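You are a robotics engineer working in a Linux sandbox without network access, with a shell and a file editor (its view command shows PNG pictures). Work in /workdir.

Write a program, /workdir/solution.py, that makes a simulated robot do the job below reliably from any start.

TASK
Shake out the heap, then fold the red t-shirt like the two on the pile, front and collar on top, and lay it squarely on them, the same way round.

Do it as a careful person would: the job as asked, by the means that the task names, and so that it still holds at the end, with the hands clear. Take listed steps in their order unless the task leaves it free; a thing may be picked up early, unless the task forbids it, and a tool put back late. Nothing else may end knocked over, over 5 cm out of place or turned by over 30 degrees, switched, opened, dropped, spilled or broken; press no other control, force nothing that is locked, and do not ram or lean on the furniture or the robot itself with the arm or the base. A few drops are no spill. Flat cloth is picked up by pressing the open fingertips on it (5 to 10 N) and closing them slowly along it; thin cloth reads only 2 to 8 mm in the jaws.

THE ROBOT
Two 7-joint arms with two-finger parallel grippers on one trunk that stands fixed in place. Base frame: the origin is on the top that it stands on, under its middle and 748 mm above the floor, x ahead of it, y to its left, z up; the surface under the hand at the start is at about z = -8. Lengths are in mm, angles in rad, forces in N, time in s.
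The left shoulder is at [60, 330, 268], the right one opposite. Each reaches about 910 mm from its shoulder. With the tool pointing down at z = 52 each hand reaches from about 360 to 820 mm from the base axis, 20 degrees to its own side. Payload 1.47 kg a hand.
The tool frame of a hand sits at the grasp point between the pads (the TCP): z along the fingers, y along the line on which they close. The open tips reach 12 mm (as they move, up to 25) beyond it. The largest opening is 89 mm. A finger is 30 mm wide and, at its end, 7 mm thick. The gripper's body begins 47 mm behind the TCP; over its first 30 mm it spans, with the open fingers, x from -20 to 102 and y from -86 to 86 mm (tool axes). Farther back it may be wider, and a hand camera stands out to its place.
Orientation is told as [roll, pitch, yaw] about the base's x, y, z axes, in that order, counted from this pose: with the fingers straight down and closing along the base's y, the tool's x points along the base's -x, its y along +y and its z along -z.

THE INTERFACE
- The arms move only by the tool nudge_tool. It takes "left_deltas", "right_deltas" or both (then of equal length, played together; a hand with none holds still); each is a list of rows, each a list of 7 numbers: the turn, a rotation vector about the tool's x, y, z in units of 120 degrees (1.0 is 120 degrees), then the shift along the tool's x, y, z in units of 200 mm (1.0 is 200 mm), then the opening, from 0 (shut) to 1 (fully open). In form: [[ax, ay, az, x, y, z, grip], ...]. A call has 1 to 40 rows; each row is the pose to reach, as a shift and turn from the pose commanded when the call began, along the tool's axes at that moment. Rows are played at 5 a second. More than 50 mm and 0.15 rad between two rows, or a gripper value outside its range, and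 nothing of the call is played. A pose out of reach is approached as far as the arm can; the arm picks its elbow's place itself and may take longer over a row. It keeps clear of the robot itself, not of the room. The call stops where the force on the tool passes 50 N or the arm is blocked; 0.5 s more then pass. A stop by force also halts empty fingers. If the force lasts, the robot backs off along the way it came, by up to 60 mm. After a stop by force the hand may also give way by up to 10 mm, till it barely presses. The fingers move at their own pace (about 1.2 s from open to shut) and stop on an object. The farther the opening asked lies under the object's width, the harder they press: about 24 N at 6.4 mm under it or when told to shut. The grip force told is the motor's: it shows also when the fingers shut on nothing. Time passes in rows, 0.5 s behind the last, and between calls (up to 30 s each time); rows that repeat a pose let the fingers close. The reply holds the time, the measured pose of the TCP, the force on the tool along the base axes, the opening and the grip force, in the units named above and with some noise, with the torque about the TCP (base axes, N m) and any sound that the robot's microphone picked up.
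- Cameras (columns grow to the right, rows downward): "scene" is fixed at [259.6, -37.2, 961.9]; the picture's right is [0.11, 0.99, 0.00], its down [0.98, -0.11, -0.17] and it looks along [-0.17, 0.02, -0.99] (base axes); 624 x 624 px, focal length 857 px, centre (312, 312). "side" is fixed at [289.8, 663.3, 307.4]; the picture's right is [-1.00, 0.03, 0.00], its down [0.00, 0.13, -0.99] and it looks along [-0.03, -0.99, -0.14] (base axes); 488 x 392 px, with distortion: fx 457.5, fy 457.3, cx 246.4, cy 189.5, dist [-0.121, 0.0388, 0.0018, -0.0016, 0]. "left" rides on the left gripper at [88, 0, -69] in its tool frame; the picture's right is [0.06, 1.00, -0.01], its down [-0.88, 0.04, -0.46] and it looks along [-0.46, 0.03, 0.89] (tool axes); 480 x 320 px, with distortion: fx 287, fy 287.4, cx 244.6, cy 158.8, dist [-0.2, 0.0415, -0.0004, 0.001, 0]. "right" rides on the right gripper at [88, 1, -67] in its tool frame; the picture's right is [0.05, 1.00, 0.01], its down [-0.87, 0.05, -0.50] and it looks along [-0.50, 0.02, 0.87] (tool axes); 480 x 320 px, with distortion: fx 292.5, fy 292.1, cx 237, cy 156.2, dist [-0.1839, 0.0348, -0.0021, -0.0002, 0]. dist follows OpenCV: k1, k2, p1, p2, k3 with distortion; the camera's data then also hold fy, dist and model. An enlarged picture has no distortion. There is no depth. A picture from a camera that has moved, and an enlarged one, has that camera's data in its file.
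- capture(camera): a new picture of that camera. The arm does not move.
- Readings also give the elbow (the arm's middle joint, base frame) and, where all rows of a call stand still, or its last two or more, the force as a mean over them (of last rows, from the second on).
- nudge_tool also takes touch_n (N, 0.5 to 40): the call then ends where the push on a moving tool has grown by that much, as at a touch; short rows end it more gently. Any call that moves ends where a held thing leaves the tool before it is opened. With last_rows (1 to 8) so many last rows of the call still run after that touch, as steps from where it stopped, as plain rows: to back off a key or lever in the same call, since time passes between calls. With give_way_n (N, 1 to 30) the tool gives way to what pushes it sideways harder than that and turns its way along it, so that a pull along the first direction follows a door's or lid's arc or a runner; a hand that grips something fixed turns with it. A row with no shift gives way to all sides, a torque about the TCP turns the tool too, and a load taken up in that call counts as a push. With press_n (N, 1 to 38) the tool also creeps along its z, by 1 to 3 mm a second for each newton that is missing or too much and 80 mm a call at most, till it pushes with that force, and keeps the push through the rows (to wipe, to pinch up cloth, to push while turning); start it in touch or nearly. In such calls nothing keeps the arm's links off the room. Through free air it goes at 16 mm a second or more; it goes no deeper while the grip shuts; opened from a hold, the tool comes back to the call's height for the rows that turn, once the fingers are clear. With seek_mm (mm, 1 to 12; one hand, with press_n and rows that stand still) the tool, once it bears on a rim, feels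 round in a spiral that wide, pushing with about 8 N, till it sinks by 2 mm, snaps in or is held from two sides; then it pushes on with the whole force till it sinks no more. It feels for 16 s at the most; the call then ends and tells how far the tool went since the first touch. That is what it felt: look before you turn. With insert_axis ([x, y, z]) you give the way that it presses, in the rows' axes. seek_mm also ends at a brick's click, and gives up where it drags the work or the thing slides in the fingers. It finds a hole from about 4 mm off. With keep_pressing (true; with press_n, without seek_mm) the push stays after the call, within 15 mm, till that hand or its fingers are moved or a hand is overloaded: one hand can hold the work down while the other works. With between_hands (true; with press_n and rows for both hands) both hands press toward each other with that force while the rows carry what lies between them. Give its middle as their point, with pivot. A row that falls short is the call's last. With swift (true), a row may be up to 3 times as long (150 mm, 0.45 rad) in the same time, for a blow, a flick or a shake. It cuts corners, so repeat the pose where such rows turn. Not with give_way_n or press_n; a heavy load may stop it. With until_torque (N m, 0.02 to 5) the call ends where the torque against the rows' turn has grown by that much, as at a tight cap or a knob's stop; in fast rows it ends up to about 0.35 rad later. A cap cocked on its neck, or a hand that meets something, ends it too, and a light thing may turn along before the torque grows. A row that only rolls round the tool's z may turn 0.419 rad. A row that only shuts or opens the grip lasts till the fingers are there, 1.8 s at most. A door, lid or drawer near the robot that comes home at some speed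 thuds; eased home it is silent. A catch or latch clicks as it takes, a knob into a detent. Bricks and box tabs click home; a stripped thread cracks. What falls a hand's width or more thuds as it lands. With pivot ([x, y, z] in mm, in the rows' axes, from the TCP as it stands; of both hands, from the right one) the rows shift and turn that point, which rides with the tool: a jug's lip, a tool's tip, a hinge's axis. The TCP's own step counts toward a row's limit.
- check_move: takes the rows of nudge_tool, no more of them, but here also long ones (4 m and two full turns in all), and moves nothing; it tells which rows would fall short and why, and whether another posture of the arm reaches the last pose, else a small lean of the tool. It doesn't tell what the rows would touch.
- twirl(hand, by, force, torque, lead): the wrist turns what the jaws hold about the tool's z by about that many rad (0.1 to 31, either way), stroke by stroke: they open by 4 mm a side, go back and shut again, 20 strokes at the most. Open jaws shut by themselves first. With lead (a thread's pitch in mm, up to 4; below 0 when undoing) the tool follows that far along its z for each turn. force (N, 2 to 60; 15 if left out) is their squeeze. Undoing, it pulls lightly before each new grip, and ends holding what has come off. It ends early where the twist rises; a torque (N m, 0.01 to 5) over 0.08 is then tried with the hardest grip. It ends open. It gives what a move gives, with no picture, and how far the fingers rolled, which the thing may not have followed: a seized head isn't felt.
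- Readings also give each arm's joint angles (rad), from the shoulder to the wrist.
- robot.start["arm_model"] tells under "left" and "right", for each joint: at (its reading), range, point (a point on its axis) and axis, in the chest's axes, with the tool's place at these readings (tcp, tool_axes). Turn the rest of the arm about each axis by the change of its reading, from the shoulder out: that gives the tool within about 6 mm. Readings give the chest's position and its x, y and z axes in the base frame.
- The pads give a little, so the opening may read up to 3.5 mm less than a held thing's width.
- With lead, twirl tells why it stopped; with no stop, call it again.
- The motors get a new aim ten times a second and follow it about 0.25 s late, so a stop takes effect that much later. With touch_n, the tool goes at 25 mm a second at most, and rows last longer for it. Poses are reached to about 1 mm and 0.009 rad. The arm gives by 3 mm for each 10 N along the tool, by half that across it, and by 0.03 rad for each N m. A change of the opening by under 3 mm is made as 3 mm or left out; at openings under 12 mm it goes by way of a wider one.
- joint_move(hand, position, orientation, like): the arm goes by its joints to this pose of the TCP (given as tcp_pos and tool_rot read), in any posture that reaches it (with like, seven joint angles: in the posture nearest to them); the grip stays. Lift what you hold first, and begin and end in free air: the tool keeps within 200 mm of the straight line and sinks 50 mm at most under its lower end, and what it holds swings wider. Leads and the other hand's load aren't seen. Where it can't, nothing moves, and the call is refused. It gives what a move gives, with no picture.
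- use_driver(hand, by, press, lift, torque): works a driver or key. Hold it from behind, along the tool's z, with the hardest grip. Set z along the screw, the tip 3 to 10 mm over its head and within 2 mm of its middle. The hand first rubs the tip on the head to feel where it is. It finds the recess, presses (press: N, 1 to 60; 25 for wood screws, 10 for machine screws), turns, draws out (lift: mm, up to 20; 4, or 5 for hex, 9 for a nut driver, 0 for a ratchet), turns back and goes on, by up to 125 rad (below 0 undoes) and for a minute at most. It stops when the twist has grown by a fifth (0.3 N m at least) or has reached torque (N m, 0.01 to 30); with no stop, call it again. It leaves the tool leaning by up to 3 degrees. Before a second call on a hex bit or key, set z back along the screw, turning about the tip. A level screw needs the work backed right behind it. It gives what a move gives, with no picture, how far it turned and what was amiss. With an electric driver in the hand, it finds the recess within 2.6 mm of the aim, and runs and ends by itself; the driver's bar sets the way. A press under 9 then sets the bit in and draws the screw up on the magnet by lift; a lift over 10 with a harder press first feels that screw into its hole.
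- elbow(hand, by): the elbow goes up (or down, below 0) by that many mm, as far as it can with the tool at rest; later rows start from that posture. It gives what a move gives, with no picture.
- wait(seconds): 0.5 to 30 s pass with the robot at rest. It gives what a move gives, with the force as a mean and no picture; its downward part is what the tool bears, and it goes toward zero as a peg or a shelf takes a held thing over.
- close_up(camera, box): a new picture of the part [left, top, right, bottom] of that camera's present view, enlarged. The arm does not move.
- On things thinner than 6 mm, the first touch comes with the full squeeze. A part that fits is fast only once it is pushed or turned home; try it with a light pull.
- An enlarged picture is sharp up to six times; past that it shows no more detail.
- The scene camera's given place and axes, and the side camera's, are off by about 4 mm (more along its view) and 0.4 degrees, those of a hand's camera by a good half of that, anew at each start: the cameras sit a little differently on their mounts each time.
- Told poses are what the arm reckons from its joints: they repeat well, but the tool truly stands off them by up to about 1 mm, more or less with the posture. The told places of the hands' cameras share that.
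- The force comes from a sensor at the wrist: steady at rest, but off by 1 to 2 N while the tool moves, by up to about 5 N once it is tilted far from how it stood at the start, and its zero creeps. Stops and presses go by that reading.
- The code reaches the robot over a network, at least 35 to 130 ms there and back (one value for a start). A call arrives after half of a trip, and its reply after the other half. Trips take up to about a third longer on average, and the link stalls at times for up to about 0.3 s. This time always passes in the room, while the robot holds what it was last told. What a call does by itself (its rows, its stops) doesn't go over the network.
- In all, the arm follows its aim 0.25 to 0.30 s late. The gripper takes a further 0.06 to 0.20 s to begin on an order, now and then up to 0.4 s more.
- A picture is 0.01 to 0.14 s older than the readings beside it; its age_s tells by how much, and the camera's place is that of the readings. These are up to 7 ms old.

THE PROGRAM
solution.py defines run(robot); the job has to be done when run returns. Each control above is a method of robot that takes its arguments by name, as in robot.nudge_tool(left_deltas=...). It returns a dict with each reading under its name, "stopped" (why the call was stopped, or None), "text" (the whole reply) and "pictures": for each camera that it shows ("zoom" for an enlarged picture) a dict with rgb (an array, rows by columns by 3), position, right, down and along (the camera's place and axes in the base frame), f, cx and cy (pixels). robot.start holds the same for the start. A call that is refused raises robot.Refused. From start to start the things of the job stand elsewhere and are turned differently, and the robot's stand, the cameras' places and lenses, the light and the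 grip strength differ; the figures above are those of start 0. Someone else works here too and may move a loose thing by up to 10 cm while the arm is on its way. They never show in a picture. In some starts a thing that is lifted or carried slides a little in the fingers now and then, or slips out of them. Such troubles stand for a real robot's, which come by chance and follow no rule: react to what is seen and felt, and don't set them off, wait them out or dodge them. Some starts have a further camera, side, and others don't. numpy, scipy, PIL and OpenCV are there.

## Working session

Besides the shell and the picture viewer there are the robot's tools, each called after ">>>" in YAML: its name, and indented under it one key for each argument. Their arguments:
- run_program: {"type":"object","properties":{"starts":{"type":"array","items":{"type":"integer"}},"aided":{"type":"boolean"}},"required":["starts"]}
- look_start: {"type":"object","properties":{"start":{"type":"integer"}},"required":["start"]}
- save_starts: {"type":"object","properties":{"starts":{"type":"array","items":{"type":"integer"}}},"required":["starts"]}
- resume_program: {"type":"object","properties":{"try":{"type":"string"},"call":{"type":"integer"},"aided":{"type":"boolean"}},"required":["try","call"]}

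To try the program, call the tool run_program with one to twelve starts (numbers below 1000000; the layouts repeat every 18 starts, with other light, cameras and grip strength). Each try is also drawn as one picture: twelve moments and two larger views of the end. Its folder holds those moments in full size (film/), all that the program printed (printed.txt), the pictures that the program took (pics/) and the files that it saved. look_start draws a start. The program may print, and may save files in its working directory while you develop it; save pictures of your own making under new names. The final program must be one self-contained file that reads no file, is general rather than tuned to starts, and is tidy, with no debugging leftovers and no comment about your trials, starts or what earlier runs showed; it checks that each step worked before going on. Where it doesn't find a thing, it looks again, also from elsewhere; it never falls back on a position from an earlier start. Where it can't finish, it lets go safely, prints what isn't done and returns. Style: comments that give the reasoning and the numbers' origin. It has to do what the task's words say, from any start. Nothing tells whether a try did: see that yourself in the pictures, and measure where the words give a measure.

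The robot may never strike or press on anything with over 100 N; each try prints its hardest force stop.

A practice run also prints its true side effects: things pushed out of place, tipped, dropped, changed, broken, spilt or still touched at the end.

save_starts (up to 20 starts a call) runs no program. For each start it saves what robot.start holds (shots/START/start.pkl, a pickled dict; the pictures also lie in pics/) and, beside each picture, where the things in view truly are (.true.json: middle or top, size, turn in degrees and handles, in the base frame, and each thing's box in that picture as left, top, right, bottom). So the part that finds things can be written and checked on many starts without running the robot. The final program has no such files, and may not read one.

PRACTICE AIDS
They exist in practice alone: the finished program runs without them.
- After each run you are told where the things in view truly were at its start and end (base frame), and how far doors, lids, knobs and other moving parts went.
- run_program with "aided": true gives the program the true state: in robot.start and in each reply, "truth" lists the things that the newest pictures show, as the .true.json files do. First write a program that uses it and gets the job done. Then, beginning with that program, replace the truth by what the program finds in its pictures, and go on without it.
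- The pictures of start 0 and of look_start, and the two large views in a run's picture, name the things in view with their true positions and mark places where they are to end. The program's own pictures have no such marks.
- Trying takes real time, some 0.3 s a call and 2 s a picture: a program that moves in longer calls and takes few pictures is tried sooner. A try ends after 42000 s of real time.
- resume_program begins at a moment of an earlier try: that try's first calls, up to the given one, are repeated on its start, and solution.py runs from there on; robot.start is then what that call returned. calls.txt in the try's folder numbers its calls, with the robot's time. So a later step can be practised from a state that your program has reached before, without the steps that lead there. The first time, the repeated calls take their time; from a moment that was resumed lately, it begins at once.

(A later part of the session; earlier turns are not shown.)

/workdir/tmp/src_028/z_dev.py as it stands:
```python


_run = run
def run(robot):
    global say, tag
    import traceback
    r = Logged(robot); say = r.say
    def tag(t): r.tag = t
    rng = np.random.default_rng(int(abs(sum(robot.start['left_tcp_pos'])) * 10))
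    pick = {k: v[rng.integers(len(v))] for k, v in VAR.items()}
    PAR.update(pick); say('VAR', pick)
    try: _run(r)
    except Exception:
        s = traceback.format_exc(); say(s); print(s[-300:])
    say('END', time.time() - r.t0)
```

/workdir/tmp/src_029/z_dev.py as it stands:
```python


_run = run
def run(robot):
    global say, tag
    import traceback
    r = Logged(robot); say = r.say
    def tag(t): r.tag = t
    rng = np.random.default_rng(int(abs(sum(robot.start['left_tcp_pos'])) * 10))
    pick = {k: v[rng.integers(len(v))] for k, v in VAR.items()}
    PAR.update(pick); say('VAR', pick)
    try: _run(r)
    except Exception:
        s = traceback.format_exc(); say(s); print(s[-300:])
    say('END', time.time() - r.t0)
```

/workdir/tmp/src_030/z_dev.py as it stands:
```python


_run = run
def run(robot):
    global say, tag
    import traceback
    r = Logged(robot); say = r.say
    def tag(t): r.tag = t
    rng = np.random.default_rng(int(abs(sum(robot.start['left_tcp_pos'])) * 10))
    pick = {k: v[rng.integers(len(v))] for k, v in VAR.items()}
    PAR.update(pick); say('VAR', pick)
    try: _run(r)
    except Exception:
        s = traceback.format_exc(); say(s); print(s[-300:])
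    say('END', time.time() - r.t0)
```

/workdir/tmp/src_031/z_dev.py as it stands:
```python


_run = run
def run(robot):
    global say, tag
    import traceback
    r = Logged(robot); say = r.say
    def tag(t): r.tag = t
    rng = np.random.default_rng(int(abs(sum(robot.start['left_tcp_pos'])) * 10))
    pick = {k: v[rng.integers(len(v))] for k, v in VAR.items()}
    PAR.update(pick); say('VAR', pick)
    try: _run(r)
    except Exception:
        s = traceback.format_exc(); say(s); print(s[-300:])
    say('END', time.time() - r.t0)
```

```bash
cd /workdir && wc -l src/*.py && cat build.sh lg.sh && ./lg.sh 037_start641 'room|opening|tips|plan|check|REFUSED' 200 | head -60
```

```text
    85 src/a_head.py
   451 src/b_see.py
   471 src/c_arm.py
   489 src/d_plan.py
   733 src/e_job.py
    15 src/z_dev.py
  2244 total
#!/bin/bash
# ./build.sh -> final ; ./build.sh dev [extra.py] -> with log
cd /workdir
(cat src/[a-e]_*.py; echo; echo 'def say(*a): pass'; echo 'tag = say') > parts.py
if [ "$1" = dev ]; then cat src/[a-e]_*.py $2 devlog.py src/z_dev.py > solution.py
else cat src/[a-e]_*.py | grep -v '#D$' > solution.py; fi
python3 -m py_compile solution.py && wc -l solution.py
#!/bin/bash
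# lg.sh run pattern : condensed log
grep -E "${2:-^(room|opening|span|spreading|plan|body|neck|folding|expect|REFUSED)|stopped|short}" /workdir/runs/$1/log.txt | sed -E 's/np.float64//g; s/array//g; s/([0-9]\.[0-9]{2})[0-9]+/\1/g; s/([0-9]{2})\.[0-9]*/\1/g; s/[()]//g; s/ +/ /g; s/, /,/g' | cut -c1-${3:-230}
room -4.52 703 pile [265 94] -3.82 176 216 30
opening 580 [ 553,-128],[-0.87,-0.5 ] 176
opening 489 [ 414,-350],[-0.17,0.98] 171
opening 477 [ 553,-128],[-0.87,-0.5 ] 190
opening 555 [ 553,-128],[-0.87,-0.5 ] 180
opening 495 [ 414,-350],[-0.17,0.98] 184
opening 535 [ 553,-128],[-0.87,-0.5 ] 177
opening 477 [ 553,-128],[-0.87,-0.5 ] 190
tips [[ 306,-121],[ 435,-261]]
opening 580 [ 553,-128],[-0.87,-0.5 ] 176
opening 489 [ 414,-350],[-0.17,0.98] 171
opening 478 [ 553,-128],[-0.87,-0.5 ] 190
opening 555 [ 553,-128],[-0.87,-0.5 ] 180
opening 495 [ 414,-350],[-0.17,0.98] 184
opening 537 [ 553,-128],[-0.87,-0.5 ] 177
opening 478 [ 553,-128],[-0.87,-0.5 ] 190
tips [[ 306 ,-121],[ 435,-261]]
opening 579 [ 553,-128],[-0.87,-0.5 ] 176
opening 489 [ 414,-350],[-0.17,0.98] 171
opening 479 [ 553,-128],[-0.87,-0.5 ] 191
opening 557 [ 553,-128],[-0.87,-0.5 ] 180
opening 495 [ 414,-350],[-0.17,0.98] 184
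opening 542 [ 553,-128],[-0.87,-0.5 ] 177
opening 479 [ 553,-128],[-0.87,-0.5 ] 191
tips [[ 306,-120],[ 435,-261 ]]
opening 579 [ 553,-128],[-0.87,-0.5 ] 140
opening 56 [ 471,-333],[-0.5 ,0.87] 133
opening 480 [ 553,-128],[-0.87,-0.5 ] 133
tips [[ 306,-120],[ 336,-250]]
opening 552 [ 553,-128],[-0.87,-0.5 ] 139
opening 518 [ 553,-128],[-0.87,-0.5 ] 130
opening 466 [ 553,-128],[-0.87,-0.5 ] 156
opening 581 [ 553,-128],[-0.87,-0.5 ] 148
opening 553 [ 553,-128],[-0.87,-0.5 ] 141
opening 481 [ 553,-128],[-0.87,-0.5 ] 142
opening 466 [ 553,-128],[-0.87,-0.5 ] 156
tips [[ 306,-120],[ 371,-262 ]]
opening 576 [ 553,-128],[-0.87,-0.5 ] 139
opening 482 [ 553,-128],[-0.87,-0.5 ] 133
opening 508 [ 553,-128],[-0.87,-0.5 ] 155
opening 582 [ 553,-128],[-0.87,-0.5 ] 149
opening 549 [ 553,-128],[-0.87,-0.5 ] 142
opening 486 [ 553,-128],[-0.87,-0.5 ] 144
opening 482 [ 553,-128],[-0.87,-0.5 ] 133
tips [[ 306,-121 ],[ 336,-250]]
opening 580 [ 553,-128],[-0.87,-0.5 ] 176
opening 489 [ 414,-350],[-0.17,0.98] 171
opening 477 [ 553,-128],[-0.87,-0.5 ] 190
opening 555 [ 553,-128],[-0.87,-0.5 ] 180
opening 495 [ 414,-350],[-0.17,0.98] 184
opening 536 [ 553,-128],[-0.87,-0.5 ] 177
opening 477 [ 553,-128],[-0.87,-0.5 ] 190
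tips [[ 306,-120],[ 435,-261]]
opening 578 [ 553,-128],[-0.87,-0.5 ] 177
opening 489 [ 414,-350],[-0.17,0.98] 171
opening 482 [ 553,-128],[-0.87,-0.5 ] 192
opening 561 [ 553,-128],[-0.87,-0.5 ] 181
opening 494 [ 414,-350],[-0.17,0.98] 185
opening 551 [ 553,-128],[-0.87,-0.5 ] 177
opening 482 [ 553,-128],[-0.87,-0.5 ] 192
```

```bash
cd /workdir && cat src/a_head.py src/b_see.py
```

```text
"""Shake out a heaped red t-shirt, fold it like those on the pile and lay it on them.

Lengths are in mm and angles in rad, in the base frame.
"""
import collections
import contextlib
import copy
import functools
import itertools
import time

import cv2
import numpy as np
from scipy import ndimage
from scipy.spatial.transform import Rotation

PI = np.pi
HANDS = ("left", "right")
SIDE = {"left": 1, "right": -1}
OTHER = {"left": "right", "right": "left"}
SHOULDER = {h: np.array([60.0, 330.0 * SIDE[h], 268.0]) for h in HANDS}
FULL_OPEN = 88.8
PAR = dict(loops=9, redo=0, tries=2)  #D


class Setback(Exception):
    """A step did not work; the shirt has to be looked at anew."""


class Missed(Setback):
    """A grip failed. Once put back, the shirt may lie as it did before."""


class Impossible(Exception):
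    """The job cannot go on."""


# ---------------------------------------------------------------- plane geometry

def heading(angle):
    return np.stack([np.cos(angle), np.sin(angle)], -1)


def angle_of(v):
    return np.arctan2(v[..., 1], v[..., 0])


def left_of(v):
    return np.array([-v[1], v[0]])


def norm(v):
    return np.linalg.norm(v, axis=-1)


def unit(v):
    return v / np.maximum(norm(v), 1e-9)[..., None]


def dot(a, b):
    return (a * b).sum(-1)


def distances(a, b):
    """From each of the points a to each of the points b."""
    pa, pb = a.reshape(-1, a.shape[-1]), b.reshape(-1, b.shape[-1])
    squares = dot(pa, pa)[:, None] + dot(pb, pb) - 2 * pa @ pb.T
    return np.sqrt(np.maximum(squares, 0)).reshape(a.shape[:-1] + b.shape[:-1])


def wrap(angle, period=2 * PI):
    return (angle + period / 2) % period - period / 2


def excess(value, scale):
    """A soft limit: nothing below zero, 1 at `scale`, growing as the square."""
    return (np.maximum(value, 0) / scale) ** 2


def limit(beyond, warning):
    """The cost of going `beyond` a limit: it sets in `warning` before it, is 3 at the limit and
    soars past it."""
    return 3 * excess(beyond + warning, warning) + excess(beyond, warning / 60)


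# ---------------------------------------------------------------- pictures

def project(picture, points):
    """Pixel places (of pixel corners, as cx and cy are) of points in the base frame."""
    rays = points - picture["position"]
    depth = np.maximum(rays @ picture["along"], 1e-3)
    x, y = rays @ picture["right"] / depth, rays @ picture["down"] / depth
    if "dist" in picture:
        k1, k2, p1, p2, k3 = picture["dist"]
        r2 = np.minimum(x * x + y * y, 2.5)      # the lens formula holds only inside the picture
        gain = 1 + r2 * (k1 + r2 * (k2 + r2 * k3))
        x, y = np.clip(x, -9, 9), np.clip(y, -9, 9)
        x, y = (x * gain + 2 * p1 * x * y + p2 * (r2 + 2 * x * x),
                y * gain + 2 * p2 * x * y + p1 * (r2 + 2 * y * y))
    return np.stack([picture["cx"] + picture["f"] * x, picture["cy"] + picture.get("fy", picture["f"]) * y], -1)


class Grid:
    """Cells of a level plane: rows run along `axis`, columns to the left of it."""

    def __init__(self, middle, half, cell=1.0, axis=(1.0, 0.0)):
        self.cell = cell
        self.axes = np.array([axis, left_of(axis)], float)
        half = np.broadcast_to(half, 2).astype(float)
        self.origin = np.asarray(middle, float) - half @ self.axes
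        self.shape = tuple(int(n) + 1 for n in 2 * half / cell)

    def place(self, cells):
        return self.origin + (np.asarray(cells) * self.cell) @ self.axes

    def places(self):
        return self.place(np.stack(np.indices(self.shape), -1))

    def read(self, field, places, outside=0.0):
        cells = (places - self.origin) @ self.axes.T / self.cell
        return ndimage.map_coordinates(field, np.moveaxis(cells, -1, 0), float, order=1, cval=outside)

    def view(self, picture, z):
        """The picture laid on the plane at height z, and which cells it covers."""
        pixels = project(picture, np.dstack([self.places(), np.full(self.shape, z)])).astype(np.float32) - 0.5
        rgb = cv2.remap(picture["rgb"].astype(np.float32), pixels, None, cv2.INTER_LINEAR, borderMode=cv2.BORDER_REPLICATE)
        size = np.array(picture["rgb"].shape[1::-1])
        return rgb, ((pixels > 1) & (pixels < size - 2)).all(-1)


def disc(radius):
    size = 2 * int(round(radius)) + 1
    return cv2.getStructuringElement(cv2.MORPH_ELLIPSE, (size, size))


def grow(mask, radius):
    return cv2.dilate(mask.astype(np.uint8), disc(radius)) > 0


def shrink(mask, radius):
    return cv2.erode(mask.astype(np.uint8), disc(radius)) > 0


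def blur(field, sigma):
    return cv2.GaussianBlur(field.astype(np.float32), (0, 0), sigma)


def largest_part(mask, within=True):
    labels = ndimage.label(mask)[0]
    return mask & (labels == np.bincount(labels[mask & within], minlength=1).argmax())


def hues(rgb):
    """Each colour's share of the sum: the same in light and shade. The 6 grey levels keep
    near-black pixels neutral."""
    return (rgb + 6) / (rgb + 6).sum(-1, keepdims=True)


def redness(rgb):
    """Whatever the colour cast, wood and yellow cloth have their green about halfway between
    red and blue or above, and red cloth far below."""
    return hues(rgb) @ [1, -2, 1]


def yellowness(rgb):
    """Wood may have nearly the yellow cloth's hue, but is darker and paler."""
    return np.minimum(rgb[..., 0], 1.25 * rgb[..., 1]) - 1.25 * rgb[..., 2]


def red_cloth(rgb, seen, cell):
    """The largest patch of red cloth, or None."""
    rgb = blur(rgb, 1.0 / cell)
    hue, red = hues(rgb), redness(rgb) * seen
    # The cloth is 0.2 or more above grey and above the wood, which fills much of any picture.
    least = 0.11 + max(0, np.percentile(np.append(red[seen], 0), 30))
    core = largest_part(shrink(red > max(least, 0.65 * blur(red, 15 / cell).max()), 12 / cell))
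    around = grow(core, 70 / cell) & ~grow(core, 30 / cell) & seen
    if core.sum() * cell ** 2 < 1500 or not around.any():
        return None
    cloth, ground = np.median(hue[core], 0), np.median(hue[around], 0)
    mask = ((hue - ground) @ (cloth - ground) > 0.5 * dot(cloth - ground, cloth - ground)) & seen
    # Leads and plugs are 12 mm thick at most: cut off what is that thin, but keep the corners.
    body = ndimage.binary_propagation(core, mask=grow(shrink(mask, 8 / cell), 8 / cell) | core)
    return ndimage.binary_fill_holes(largest_part(mask & grow(body, 6 / cell)))


class Outline:
    """A patch of cloth as seen from above."""

    def __init__(self, grid, mask):
        self.grid, self.mask = grid, mask
        contour = max(cv2.findContours(mask.astype(np.uint8), cv2.RETR_EXTERNAL, cv2.CHAIN_APPROX_NONE)[0], key=len)
        self.edge = grid.place(contour[:, 0, ::-1])
        self.middle = grid.place(ndimage.center_of_mass(mask))
        self.area = mask.sum() * grid.cell ** 2

    def covers(self, places):
        return self.grid.read(self.mask.view(np.uint8), places) > 0.5

    def reach(self, starts, direction):
        """How far from each start, along the direction, the last of the cloth lies."""
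        steps = np.arange(-100.0, 600.0)
        inside = self.covers(np.asarray(starts)[..., None, :] + steps[:, None] * direction)
        return np.where(inside, steps, steps[0]).max(-1) + 0.5


def fit_line(s, values):
    """Value at s = 0, slope and typical miss of a line through the points, outliers ignored."""
    i, j = np.triu_indices(len(s), max(1, len(s) // 3))
    slope = np.median((values[j] - values[i]) / (s[j] - s[i]))
    level = np.median(values - slope * s)
    return level, slope, np.mean(abs(values - level - slope * s))


class Body:
    """A shirt, open or folded, whose lower end lies flat. `hem` is the middle of that end, `up`
    points to the collar and `across` to the left of that; corners[+1] and [-1] are the end's
    corners. The sides are taken to be straight for `straight` times the width."""

    def __init__(self, outline, hem, up, width, straight=0.5):
        self.outline = outline
        for _ in range(2):
            across = left_of(up)
            along = np.linspace(0.1, straight, 20) * width
            sides = {s: fit_line(along, outline.reach(hem + along[:, None] * up, s * across)) for s in (1, -1)}
            over = np.linspace(-0.43, 0.43, 30) * width
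            end = fit_line(over, outline.reach(hem + over[:, None] * across, -up))
            self.corners = {s: hem + s * sides[s][0] * across - (end[0] + s * sides[s][0] * end[1]) * up for s in (1, -1)}
            hem = (self.corners[1] + self.corners[-1]) / 2
            width = sum(level + slope * along.mean() for level, slope, _ in sides.values())
            up = unit(up + (sides[1][1] - sides[-1][1]) / 2 * across)
        self.hem, self.up, self.across, self.width = hem, up, left_of(up), width
        self.roughness = end[2] + sides[1][2] + sides[-1][2] + 20 * (abs(end[1]) + abs(sides[1][1] + sides[-1][1]))
        self.length = self.top(np.linspace(-0.25, 0.25, 41) * width).max()

    def at(self, along, over=0.0):
        return self.hem + np.multiply.outer(along, self.up) + np.multiply.outer(over, self.across)

    def top(self, over):
        return self.outline.reach(self.at(0.0, over), self.up)

    def size(self):
        """Its width and length over all."""
        return np.ptp(self.outline.edge @ np.array([self.across, self.up]).T, axis=0)

    def moved(self, by, turn=0.0):
        """The same, shifted and turned about its middle."""
        grid, middle, axes = copy.copy(self.outline.grid), self.outline.middle, heading(turn + np.array([0, PI / 2]))
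        grid.origin, hem = (np.array([grid.origin, self.hem]) - middle) @ axes + middle + by
        grid.axes = grid.axes @ axes
        return Body(Outline(grid, self.outline.mask), hem, self.up @ axes, self.width)


def find_body(outline, least_width, most_width):
    """Find the hem as the end of the outline that best fills a rectangle, or give None."""
    places = outline.grid.place(np.argwhere(outline.mask[::4, ::4]) * 4)
    share = (4 * outline.grid.cell) ** 2
    found = []
    for angle in np.radians(np.arange(0, 360, 2)):
        up = heading(angle)
        along, over = places @ up, places @ left_of(up)
        depth = 0.6 * least_width       # well short of the sleeves
        end = along < along.min() + depth
        width = np.ptp(over[end]) + 4
        if least_width < width < most_width:
            hem = along.min() * up + (over[end].min() + over[end].max()) / 2 * left_of(up)
            found.append((end.sum() * share / (width * depth), hem, up, width))
    if not found:
        return None
    fill, *guess = max(found, key=lambda item: item[0])
    if fill < 0.8:
        return None
    body = Body(outline, *guess)
    return body if body.roughness < 16 and body.width > least_width else None


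def folded_body(outline, up, straight=0.8):
    """The Body of a shirt whose collar points roughly along `up` and whose sides are straight
    for that share of its length."""
    width = sum(outline.reach(outline.middle - 20 * up, s * left_of(up)) for s in (1, -1))
    back, ahead = (outline.reach(outline.middle, s * up) for s in (-1, 1))
    return Body(outline, outline.middle - back * up, up, width, straight * (back + ahead) / width)


def lies_flat(body):
    """An open t-shirt is 4/3 as long as wide. Its shoulders are level with each other and slope
    up to the collar's two peaks; a tuck spoils one of these."""
    peaks = np.array([body.top(s * np.linspace(0.06, 0.24, 19) * body.width).max() for s in (1, -1)])
    slopes = np.array([body.top(s * np.array([0.3, 0.4]) * body.width) for s in (1, -1)])
    return bool(body.roughness < 10 and peaks.min() > 1.28 * body.width and np.ptp(peaks) < 14
                and abs(slopes[0] - slopes[1]).max() < 25 and 12 < peaks.mean() - slopes[:, 1].mean() < 60
                and abs(collar_middle(body)) < 28)


def collar_middle(body):
    """How far to the left of the body's axis the collar's two peaks are centred. They stand
    80 to 100 mm apart."""
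    overs = np.arange(-110.0, 111.0)
    top = np.maximum(body.top(overs), body.length - 45)
    peaked = ndimage.gaussian_filter1d(top, 3) - ndimage.gaussian_filter1d(top, 14, mode="nearest")
    middles, halves = np.arange(-45.0, 46.0), np.arange(34.0, 64.0)
    return middles[sum(np.interp(middles[:, None] + s * halves, overs, peaked) for s in (1, -1)).max(1).argmax()]


def protrusion(body):
    """The place along a folded shirt, and the side, at which something sticks out the most; and
    how far from the axis its tip and the side's own line are there."""
    along, found = np.arange(10.0, body.length - 10, 2), []
    for side in (1, -1):
        tips = body.outline.reach(body.at(along), side * body.across)
        level, slope, _ = fit_line(along, tips)
        k = (tips - slope * along).argmax()
        found.append((along[k], side, tips[k], level + slope * along[k]))
    return max(found, key=lambda item: item[2] - item[3])


def overhang(body):
    """How far anything sticks out beyond a folded shirt's sides and lower end."""
    _, _, tip, edge = protrusion(body)
    return max(tip - edge, ((body.hem - body.outline.edge) @ body.up).max())


NECKLINE_SHOWS = 0.44       # grain and creases score up to 0.4, a neckline 0.5 or more


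def neckline(picture, z, body):
    """How plainly the front's deep neckline shows, from 0 to 1. It is a thin dark line, half an
    oval between the collar's peaks; the back has none."""
    grid = Grid(body.at(body.length), 130, axis=body.up)
    cloth = shrink(body.outline.covers(grid.places()), 3)
    light = np.log(grid.view(picture, z)[0].sum(-1) + 20) * cloth
    wide, narrow = (blur(light, sigma) / (blur(cloth, sigma) + 1e-6) * cloth for sigma in (3, 1.3))
    # A deep crease darkens only a part of the arc, so darkness counts only up to thrice the grain.
    darkness = np.tanh((wide - narrow) / (3 * np.median(np.append(abs(wide - narrow)[cloth], 1))))
    arc = heading(np.linspace(PI - 1.1, PI + 1.1, 48))
    shapes = np.array(list(itertools.product(range(-31, 16, 2), range(-45, 46, 3), (44, 52, 60), (46, 54, 62))))
    return grid.read(darkness, grid.place(130 + shapes[:, None, :2] + shapes[:, None, 2:] * arc)).mean(1).max()


def yellow_lead(grid, rgb, seen):
    """By how much a shirt-sized patch at each cell is yellower than a ring round it."""
    yellow = blur(np.maximum(yellowness(rgb), 0) * seen, 10 / grid.cell)
    every = int(20 / grid.cell)
    around = ndimage.percentile_filter(yellow[::every, ::every], 85, footprint=disc(11) > np.pad(disc(8), 3))
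    return blur(cv2.erode(yellow, disc(40 / grid.cell)), 30 / grid.cell) - cv2.resize(around, yellow.shape[::-1])


def find_pile(picture, z, near):
    """The folded yellow shirt about that place as a Body, or None."""
    for _ in range(2):      # the second round starts from the true middle
        grid = Grid(near, 230, 2.0)
        marks = np.array([cv2.GC_FGD, cv2.GC_PR_FGD, cv2.GC_PR_BGD, cv2.GC_BGD], np.uint8)[
            np.digitize(norm(grid.places() - near), [45, 85, 195])]
        cv2.grabCut(grid.view(picture, z)[0].astype(np.uint8), marks, None, None, None, 4, cv2.GC_INIT_WITH_MASK)
        mask = ndimage.binary_fill_holes(marks % 2 == 1)
        outline = Outline(grid, mask & grow(largest_part(shrink(mask, 10)), 16))
        near = outline.middle
    _, size, angle = cv2.minAreaRect(outline.edge.astype(np.float32))
    if min(size) < 130 or max(size) > 300 or outline.area < 0.83 * size[0] * size[1]:
        return None
    bodies = [folded_body(outline, heading(np.radians(angle) + k * PI / 2)) for k in range(4)]
    pile = max(bodies, key=lambda body: neckline(picture, z, body) - 0.02 * body.roughness)
    return pile if pile.roughness < 11 and neckline(picture, z, pile) > NECKLINE_SHOWS else None


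def matching_height(first, second, middle, heights):
    """The height at which two pictures of the cloth round `middle` agree best."""
    grid, scores = Grid(middle, 65), []
    for z in heights:
        a, b = (blur(grey, 1) - blur(grey, 8) for grey in (grid.view(p, z)[0].sum(-1) for p in (first, second)))
        scores.append(np.corrcoef(a.ravel(), b.ravel())[0, 1])
    return heights[np.argmax(scores)]


def drift(picture, z, outline, middle, half, tint):
    """How far the part of an outline round `middle` has been moved, as a hand's camera sees it
    from close by. It is zero unless another place fits its edge far better."""
    cell, span = 3.0, 37        # things get moved by 100 mm at most
    rgb, seen = Grid(middle, half + span * cell, cell).view(picture, z)
    seen &= ~grow(rgb.max(-1) < 0.5 * np.percentile(rgb.max(-1), 80), 2)      # the black fingers
    if tint is not redness:
        seen &= ~grow(redness(rgb) > 0.18, 2)                                 # the shirt in them
    cloth = outline.covers(Grid(middle, half, cell).places())
    contrast, shown = 0.0, True
    for sign, band in ((1, shrink(cloth, 2) & ~shrink(cloth, 8)), (-1, grow(cloth, 8) & ~grow(cloth, 2))):
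        total, count = (cv2.matchTemplate(field.astype(np.float32), band.astype(np.float32), cv2.TM_CCORR)
                        for field in (tint(rgb) * seen, seen))
        contrast, shown = contrast + sign * total / (count + 1), shown & (count > 0.3 * band.sum())
    best = np.unravel_index((contrast * shown).argmax(), shown.shape)
    moved = shown[span, span] and contrast[span, span] < 0.5 * contrast[best]
    return (np.array(best) - span) * cell * moved


# ---------------------------------------------------------------- the bench

def bare_wood(grid, rgb, seen):
    """Which cells are bare bench. Its grain runs roughly along the grid's rows."""
    colour = np.log(blur(rgb, 0.7) + 8)
    ahead = seen & (norm((grid.places() - (330, 0)) / (180, 400)) < 1)
    tint = blur(colour, 1.5) - np.median(colour[ahead], 0)
    shade = np.maximum(-tint.mean(-1), 0)       # dark corners of a picture are also greyer
    wooden = seen & (np.ptp(tint, axis=-1) < 0.27 + 0.2 * shade) & (shade < 0.8) & (tint.mean(-1) < 0.35)
    # The floor may have the wood's colour, but there is a step at the bench's end.
    wooden &= norm(ndimage.gaussian_filter1d(colour, 1.0, axis=1, order=1)) < 0.12
    # Leads are too thin to show their colour, but they interrupt the grain.
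    odd = norm(colour - ndimage.median_filter(colour, (1, 13, 1)))
    noise = np.median(odd[ahead])
    thin = ndimage.binary_propagation(odd > 0.1 + 3 * noise, np.ones((3, 3)), odd > 0.04 + 2.5 * noise)
    labels, _ = ndimage.label(thin | ~wooden, np.ones((3, 3)))
    return largest_part(shrink((labels == 0) | (np.bincount(labels.ravel())[labels] < 10), 1), ahead)


def far_edge(grid, views):
    """The bench's far edge as (normal, distance), from pairs of colours and bare cells: the
    first straight line across at which the wood ends or its colour steps."""
    def lines(ahead):
        strip = Grid(580 * ahead, (280, 260), 4.0, ahead).places()
        colours = [[grid.read(np.log(rgb[..., k] + 8), strip) for k in range(3)] for rgb, _ in views]
        return strip[:, 0] @ ahead, np.array(colours), np.array([[grid.read(1.0 * bare, strip)] for _, bare in views])

    ahead = max(heading(np.radians(np.arange(-20, 20.1, 0.5))),
                key=lambda way: (np.diff(lines(way)[1].mean(-1)[..., 48:118]) ** 2).sum())
    depths, colours, bare = lines(ahead)
    colour = ((colours * bare).sum(-1) / (bare.sum(-1) + 1e-6)).mean(0).T
    share = bare.mean(-1).min((0, 1))
    for row in np.flatnonzero(depths > 480):
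        usual = np.median(colour[row - 25:row - 3], 0)
        grain, change = abs((colour[row - 40:row - 3] - usual).mean(1)).max(), colour[row] - usual
        if share[row] < 0.5 * share[row - 5] or np.ptp(change) > 0.1 or abs(change.mean()) > 0.08 + grain:
            break
    return ahead, depths[row]


def floor_shows(pictures, ahead, depth):
    """Whether two pictures agree on the floor's pattern, 748 mm down, beyond the bench's edge."""
    grid, shown, patterns = Grid((1000, 0), (400, 700), 5.0), True, []
    for picture in pictures:
        (rgb, seen), eye = grid.view(picture, -748), picture["position"]
        shown &= seen & ((eye[:2] + (grid.places() - eye[:2]) * eye[2] / (eye[2] + 748)) @ ahead > depth + 10)
        grey = blur(rgb.sum(-1), 1.5)
        patterns.append(np.sign(grey - ndimage.gaussian_filter1d(grey, 6)))
    agreement = (patterns[0] * patterns[1])[shrink(shown, 5)]
    return len(agreement) > 4000 and agreement.mean() > 0.18        # chance gives up to 0.1


def off_feet(places):
    """The distance from the mast's round foot and the arms' square base plates."""
    return np.minimum(norm(places) - 60, abs(abs(places) - (60, 330)).max(-1) - 72)


class Room:
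    """What the arms and the shirt have to keep clear of. Unless the floor shows there, a wall is
    taken to stand at the bench's far edge; there may also be one right behind the robot's feet."""

    def __init__(self):
        self.grid = Grid((390, 0), (520, 900), 4.0)
        self.level = 0.0                                # the robot stands on the bench
        self.ahead, self.depth = heading(0.0), 560.0    # no farther than the hands are at first
        self.walled = True
        self.free = self.margins = np.zeros(self.grid.shape)
        self.loose = np.full(self.grid.shape, 99.0)     # each cell's distance from things that lie about
        self.standing = []                              # (height, each cell's distance from things that high)
        self.pile, self.pile_top = None, 0.0

    def on_bench(self, places):
        return places @ self.ahead < self.depth

    def survey(self, pictures):
        grid, places = self.grid, self.grid.places()
        shown = [grid.view(picture, self.level) for picture in pictures]
        views = [(rgb, bare_wood(grid, rgb, seen)) for rgb, seen in shown]
        self.ahead, self.depth = far_edge(grid, views[:2])
        self.walled = not floor_shows(pictures[:2], self.ahead, self.depth)
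        bare = self.free = np.any([bare for _, bare in views], 0)
        for rgb, seen in shown:
            shirt = red_cloth(rgb, seen & self.on_bench(places) & ndimage.binary_fill_holes(grow(bare, 20)), grid.cell)
            if shirt is not None:
                self.free = self.free | grow(shirt, 24 / grid.cell)     # with its shadow

    def set_pile(self, pile, top):
        """The pile is kept apart from the map of the bench, since it may be moved."""
        places, cell = self.grid.places(), self.grid.cell
        self.pile, self.pile_top = pile, top
        self.free = self.free | (self.off_pile(places) < 40)      # with its shadow and what it hides
        # Round the robot the pictures show its own arms, and beyond the pile the floor. Elsewhere,
        # for want of depth, a thing is taken to be about three times as high as it is wide.
        things = (~self.free & self.on_bench(places) & (abs(places) > (300, 420)).any(-1)
                  & (norm(places - pile.outline.middle) > 330))
        self.standing = [(height, cell * ndimage.distance_transform_edt(~(things & grow(shrink(things, width / 2 / cell), width / cell))))
                         for width, height in ((44, 130), (90, 280))]
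        loose = ~self.free & self.on_bench(places + 20 * self.ahead) & (off_feet(places) > 16) & (self.off_pile(places) > 100)
        self.loose = cell * ndimage.distance_transform_edt(~loose)
        # A gap narrower than 130 mm, such as that inside a lead's loop, is of no use.
        free = self.free & grow(shrink(self.free, 65 / cell), 85 / cell) & (off_feet(places) > 0) & self.on_bench(places)
        margins = cell * (ndimage.distance_transform_edt(free) - ndimage.distance_transform_edt(~free))
        self.margins = np.minimum(margins, self.standing[0][1] - 45)      # a hand is wider than its tips

    def with_pile(self, pile):
        room = copy.copy(self)
        room.pile = pile
        return room

    def off_back(self, points):
        """The distance from the nearest place where a wall can stand behind the robot."""
        return points[..., :2] @ self.ahead + 150

    def off_things(self, places):
        return self.grid.read(self.loose, places, 99)

    def off_pile(self, places):
        pile = self.pile
        if pile is None:
            return np.full(np.shape(places)[:-1], np.inf)
        off = places - pile.at(pile.length / 2)
        beyond = abs(np.stack([off @ pile.up, off @ pile.across], -1)) - (pile.length / 2 + 5, pile.width / 2 + 8)
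        return norm(np.maximum(beyond, 0)) + np.minimum(beyond.max(-1), 0)

    def margin(self, places):
        """How far each place lies inside the free part of the bench."""
        return np.minimum(self.grid.read(self.margins, places, -99), self.off_pile(places))

    def cost(self, balls, spare=0.0):
        bottoms = balls[..., 2] - BALL_RADII
        cost = (self.walled * limit((balls[..., :2] @ self.ahead + BALL_RADII).max(-1) + spare + 5 - self.depth, 30)
                + limit((BALL_RADII - self.off_back(balls)).max(-1), 30))
        for height, apart in self.standing:
            gaps = np.maximum(self.grid.read(apart, balls[..., :2], 99) - BALL_RADII, bottoms - height)
            cost += limit(spare + 12 - gaps.min(-1), 30)
        # Fingers that work on the bench should not land on a thing, nor catch the pile's edge.
        tcp, camera = balls[..., 0, :], balls[..., 3, :]
        low = tcp[..., 2] < self.level + 38
        cost += low * np.minimum(excess(36 - self.off_things(tcp[..., :2]), 1.5), 150)
        cost += low * limit(15 - self.off_pile(tcp[..., :2]), 20)
        return cost + limit(np.where(self.off_pile(camera[..., :2]) < 20, self.pile_top + 12, self.level) - bottoms[..., 3], 15)
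```

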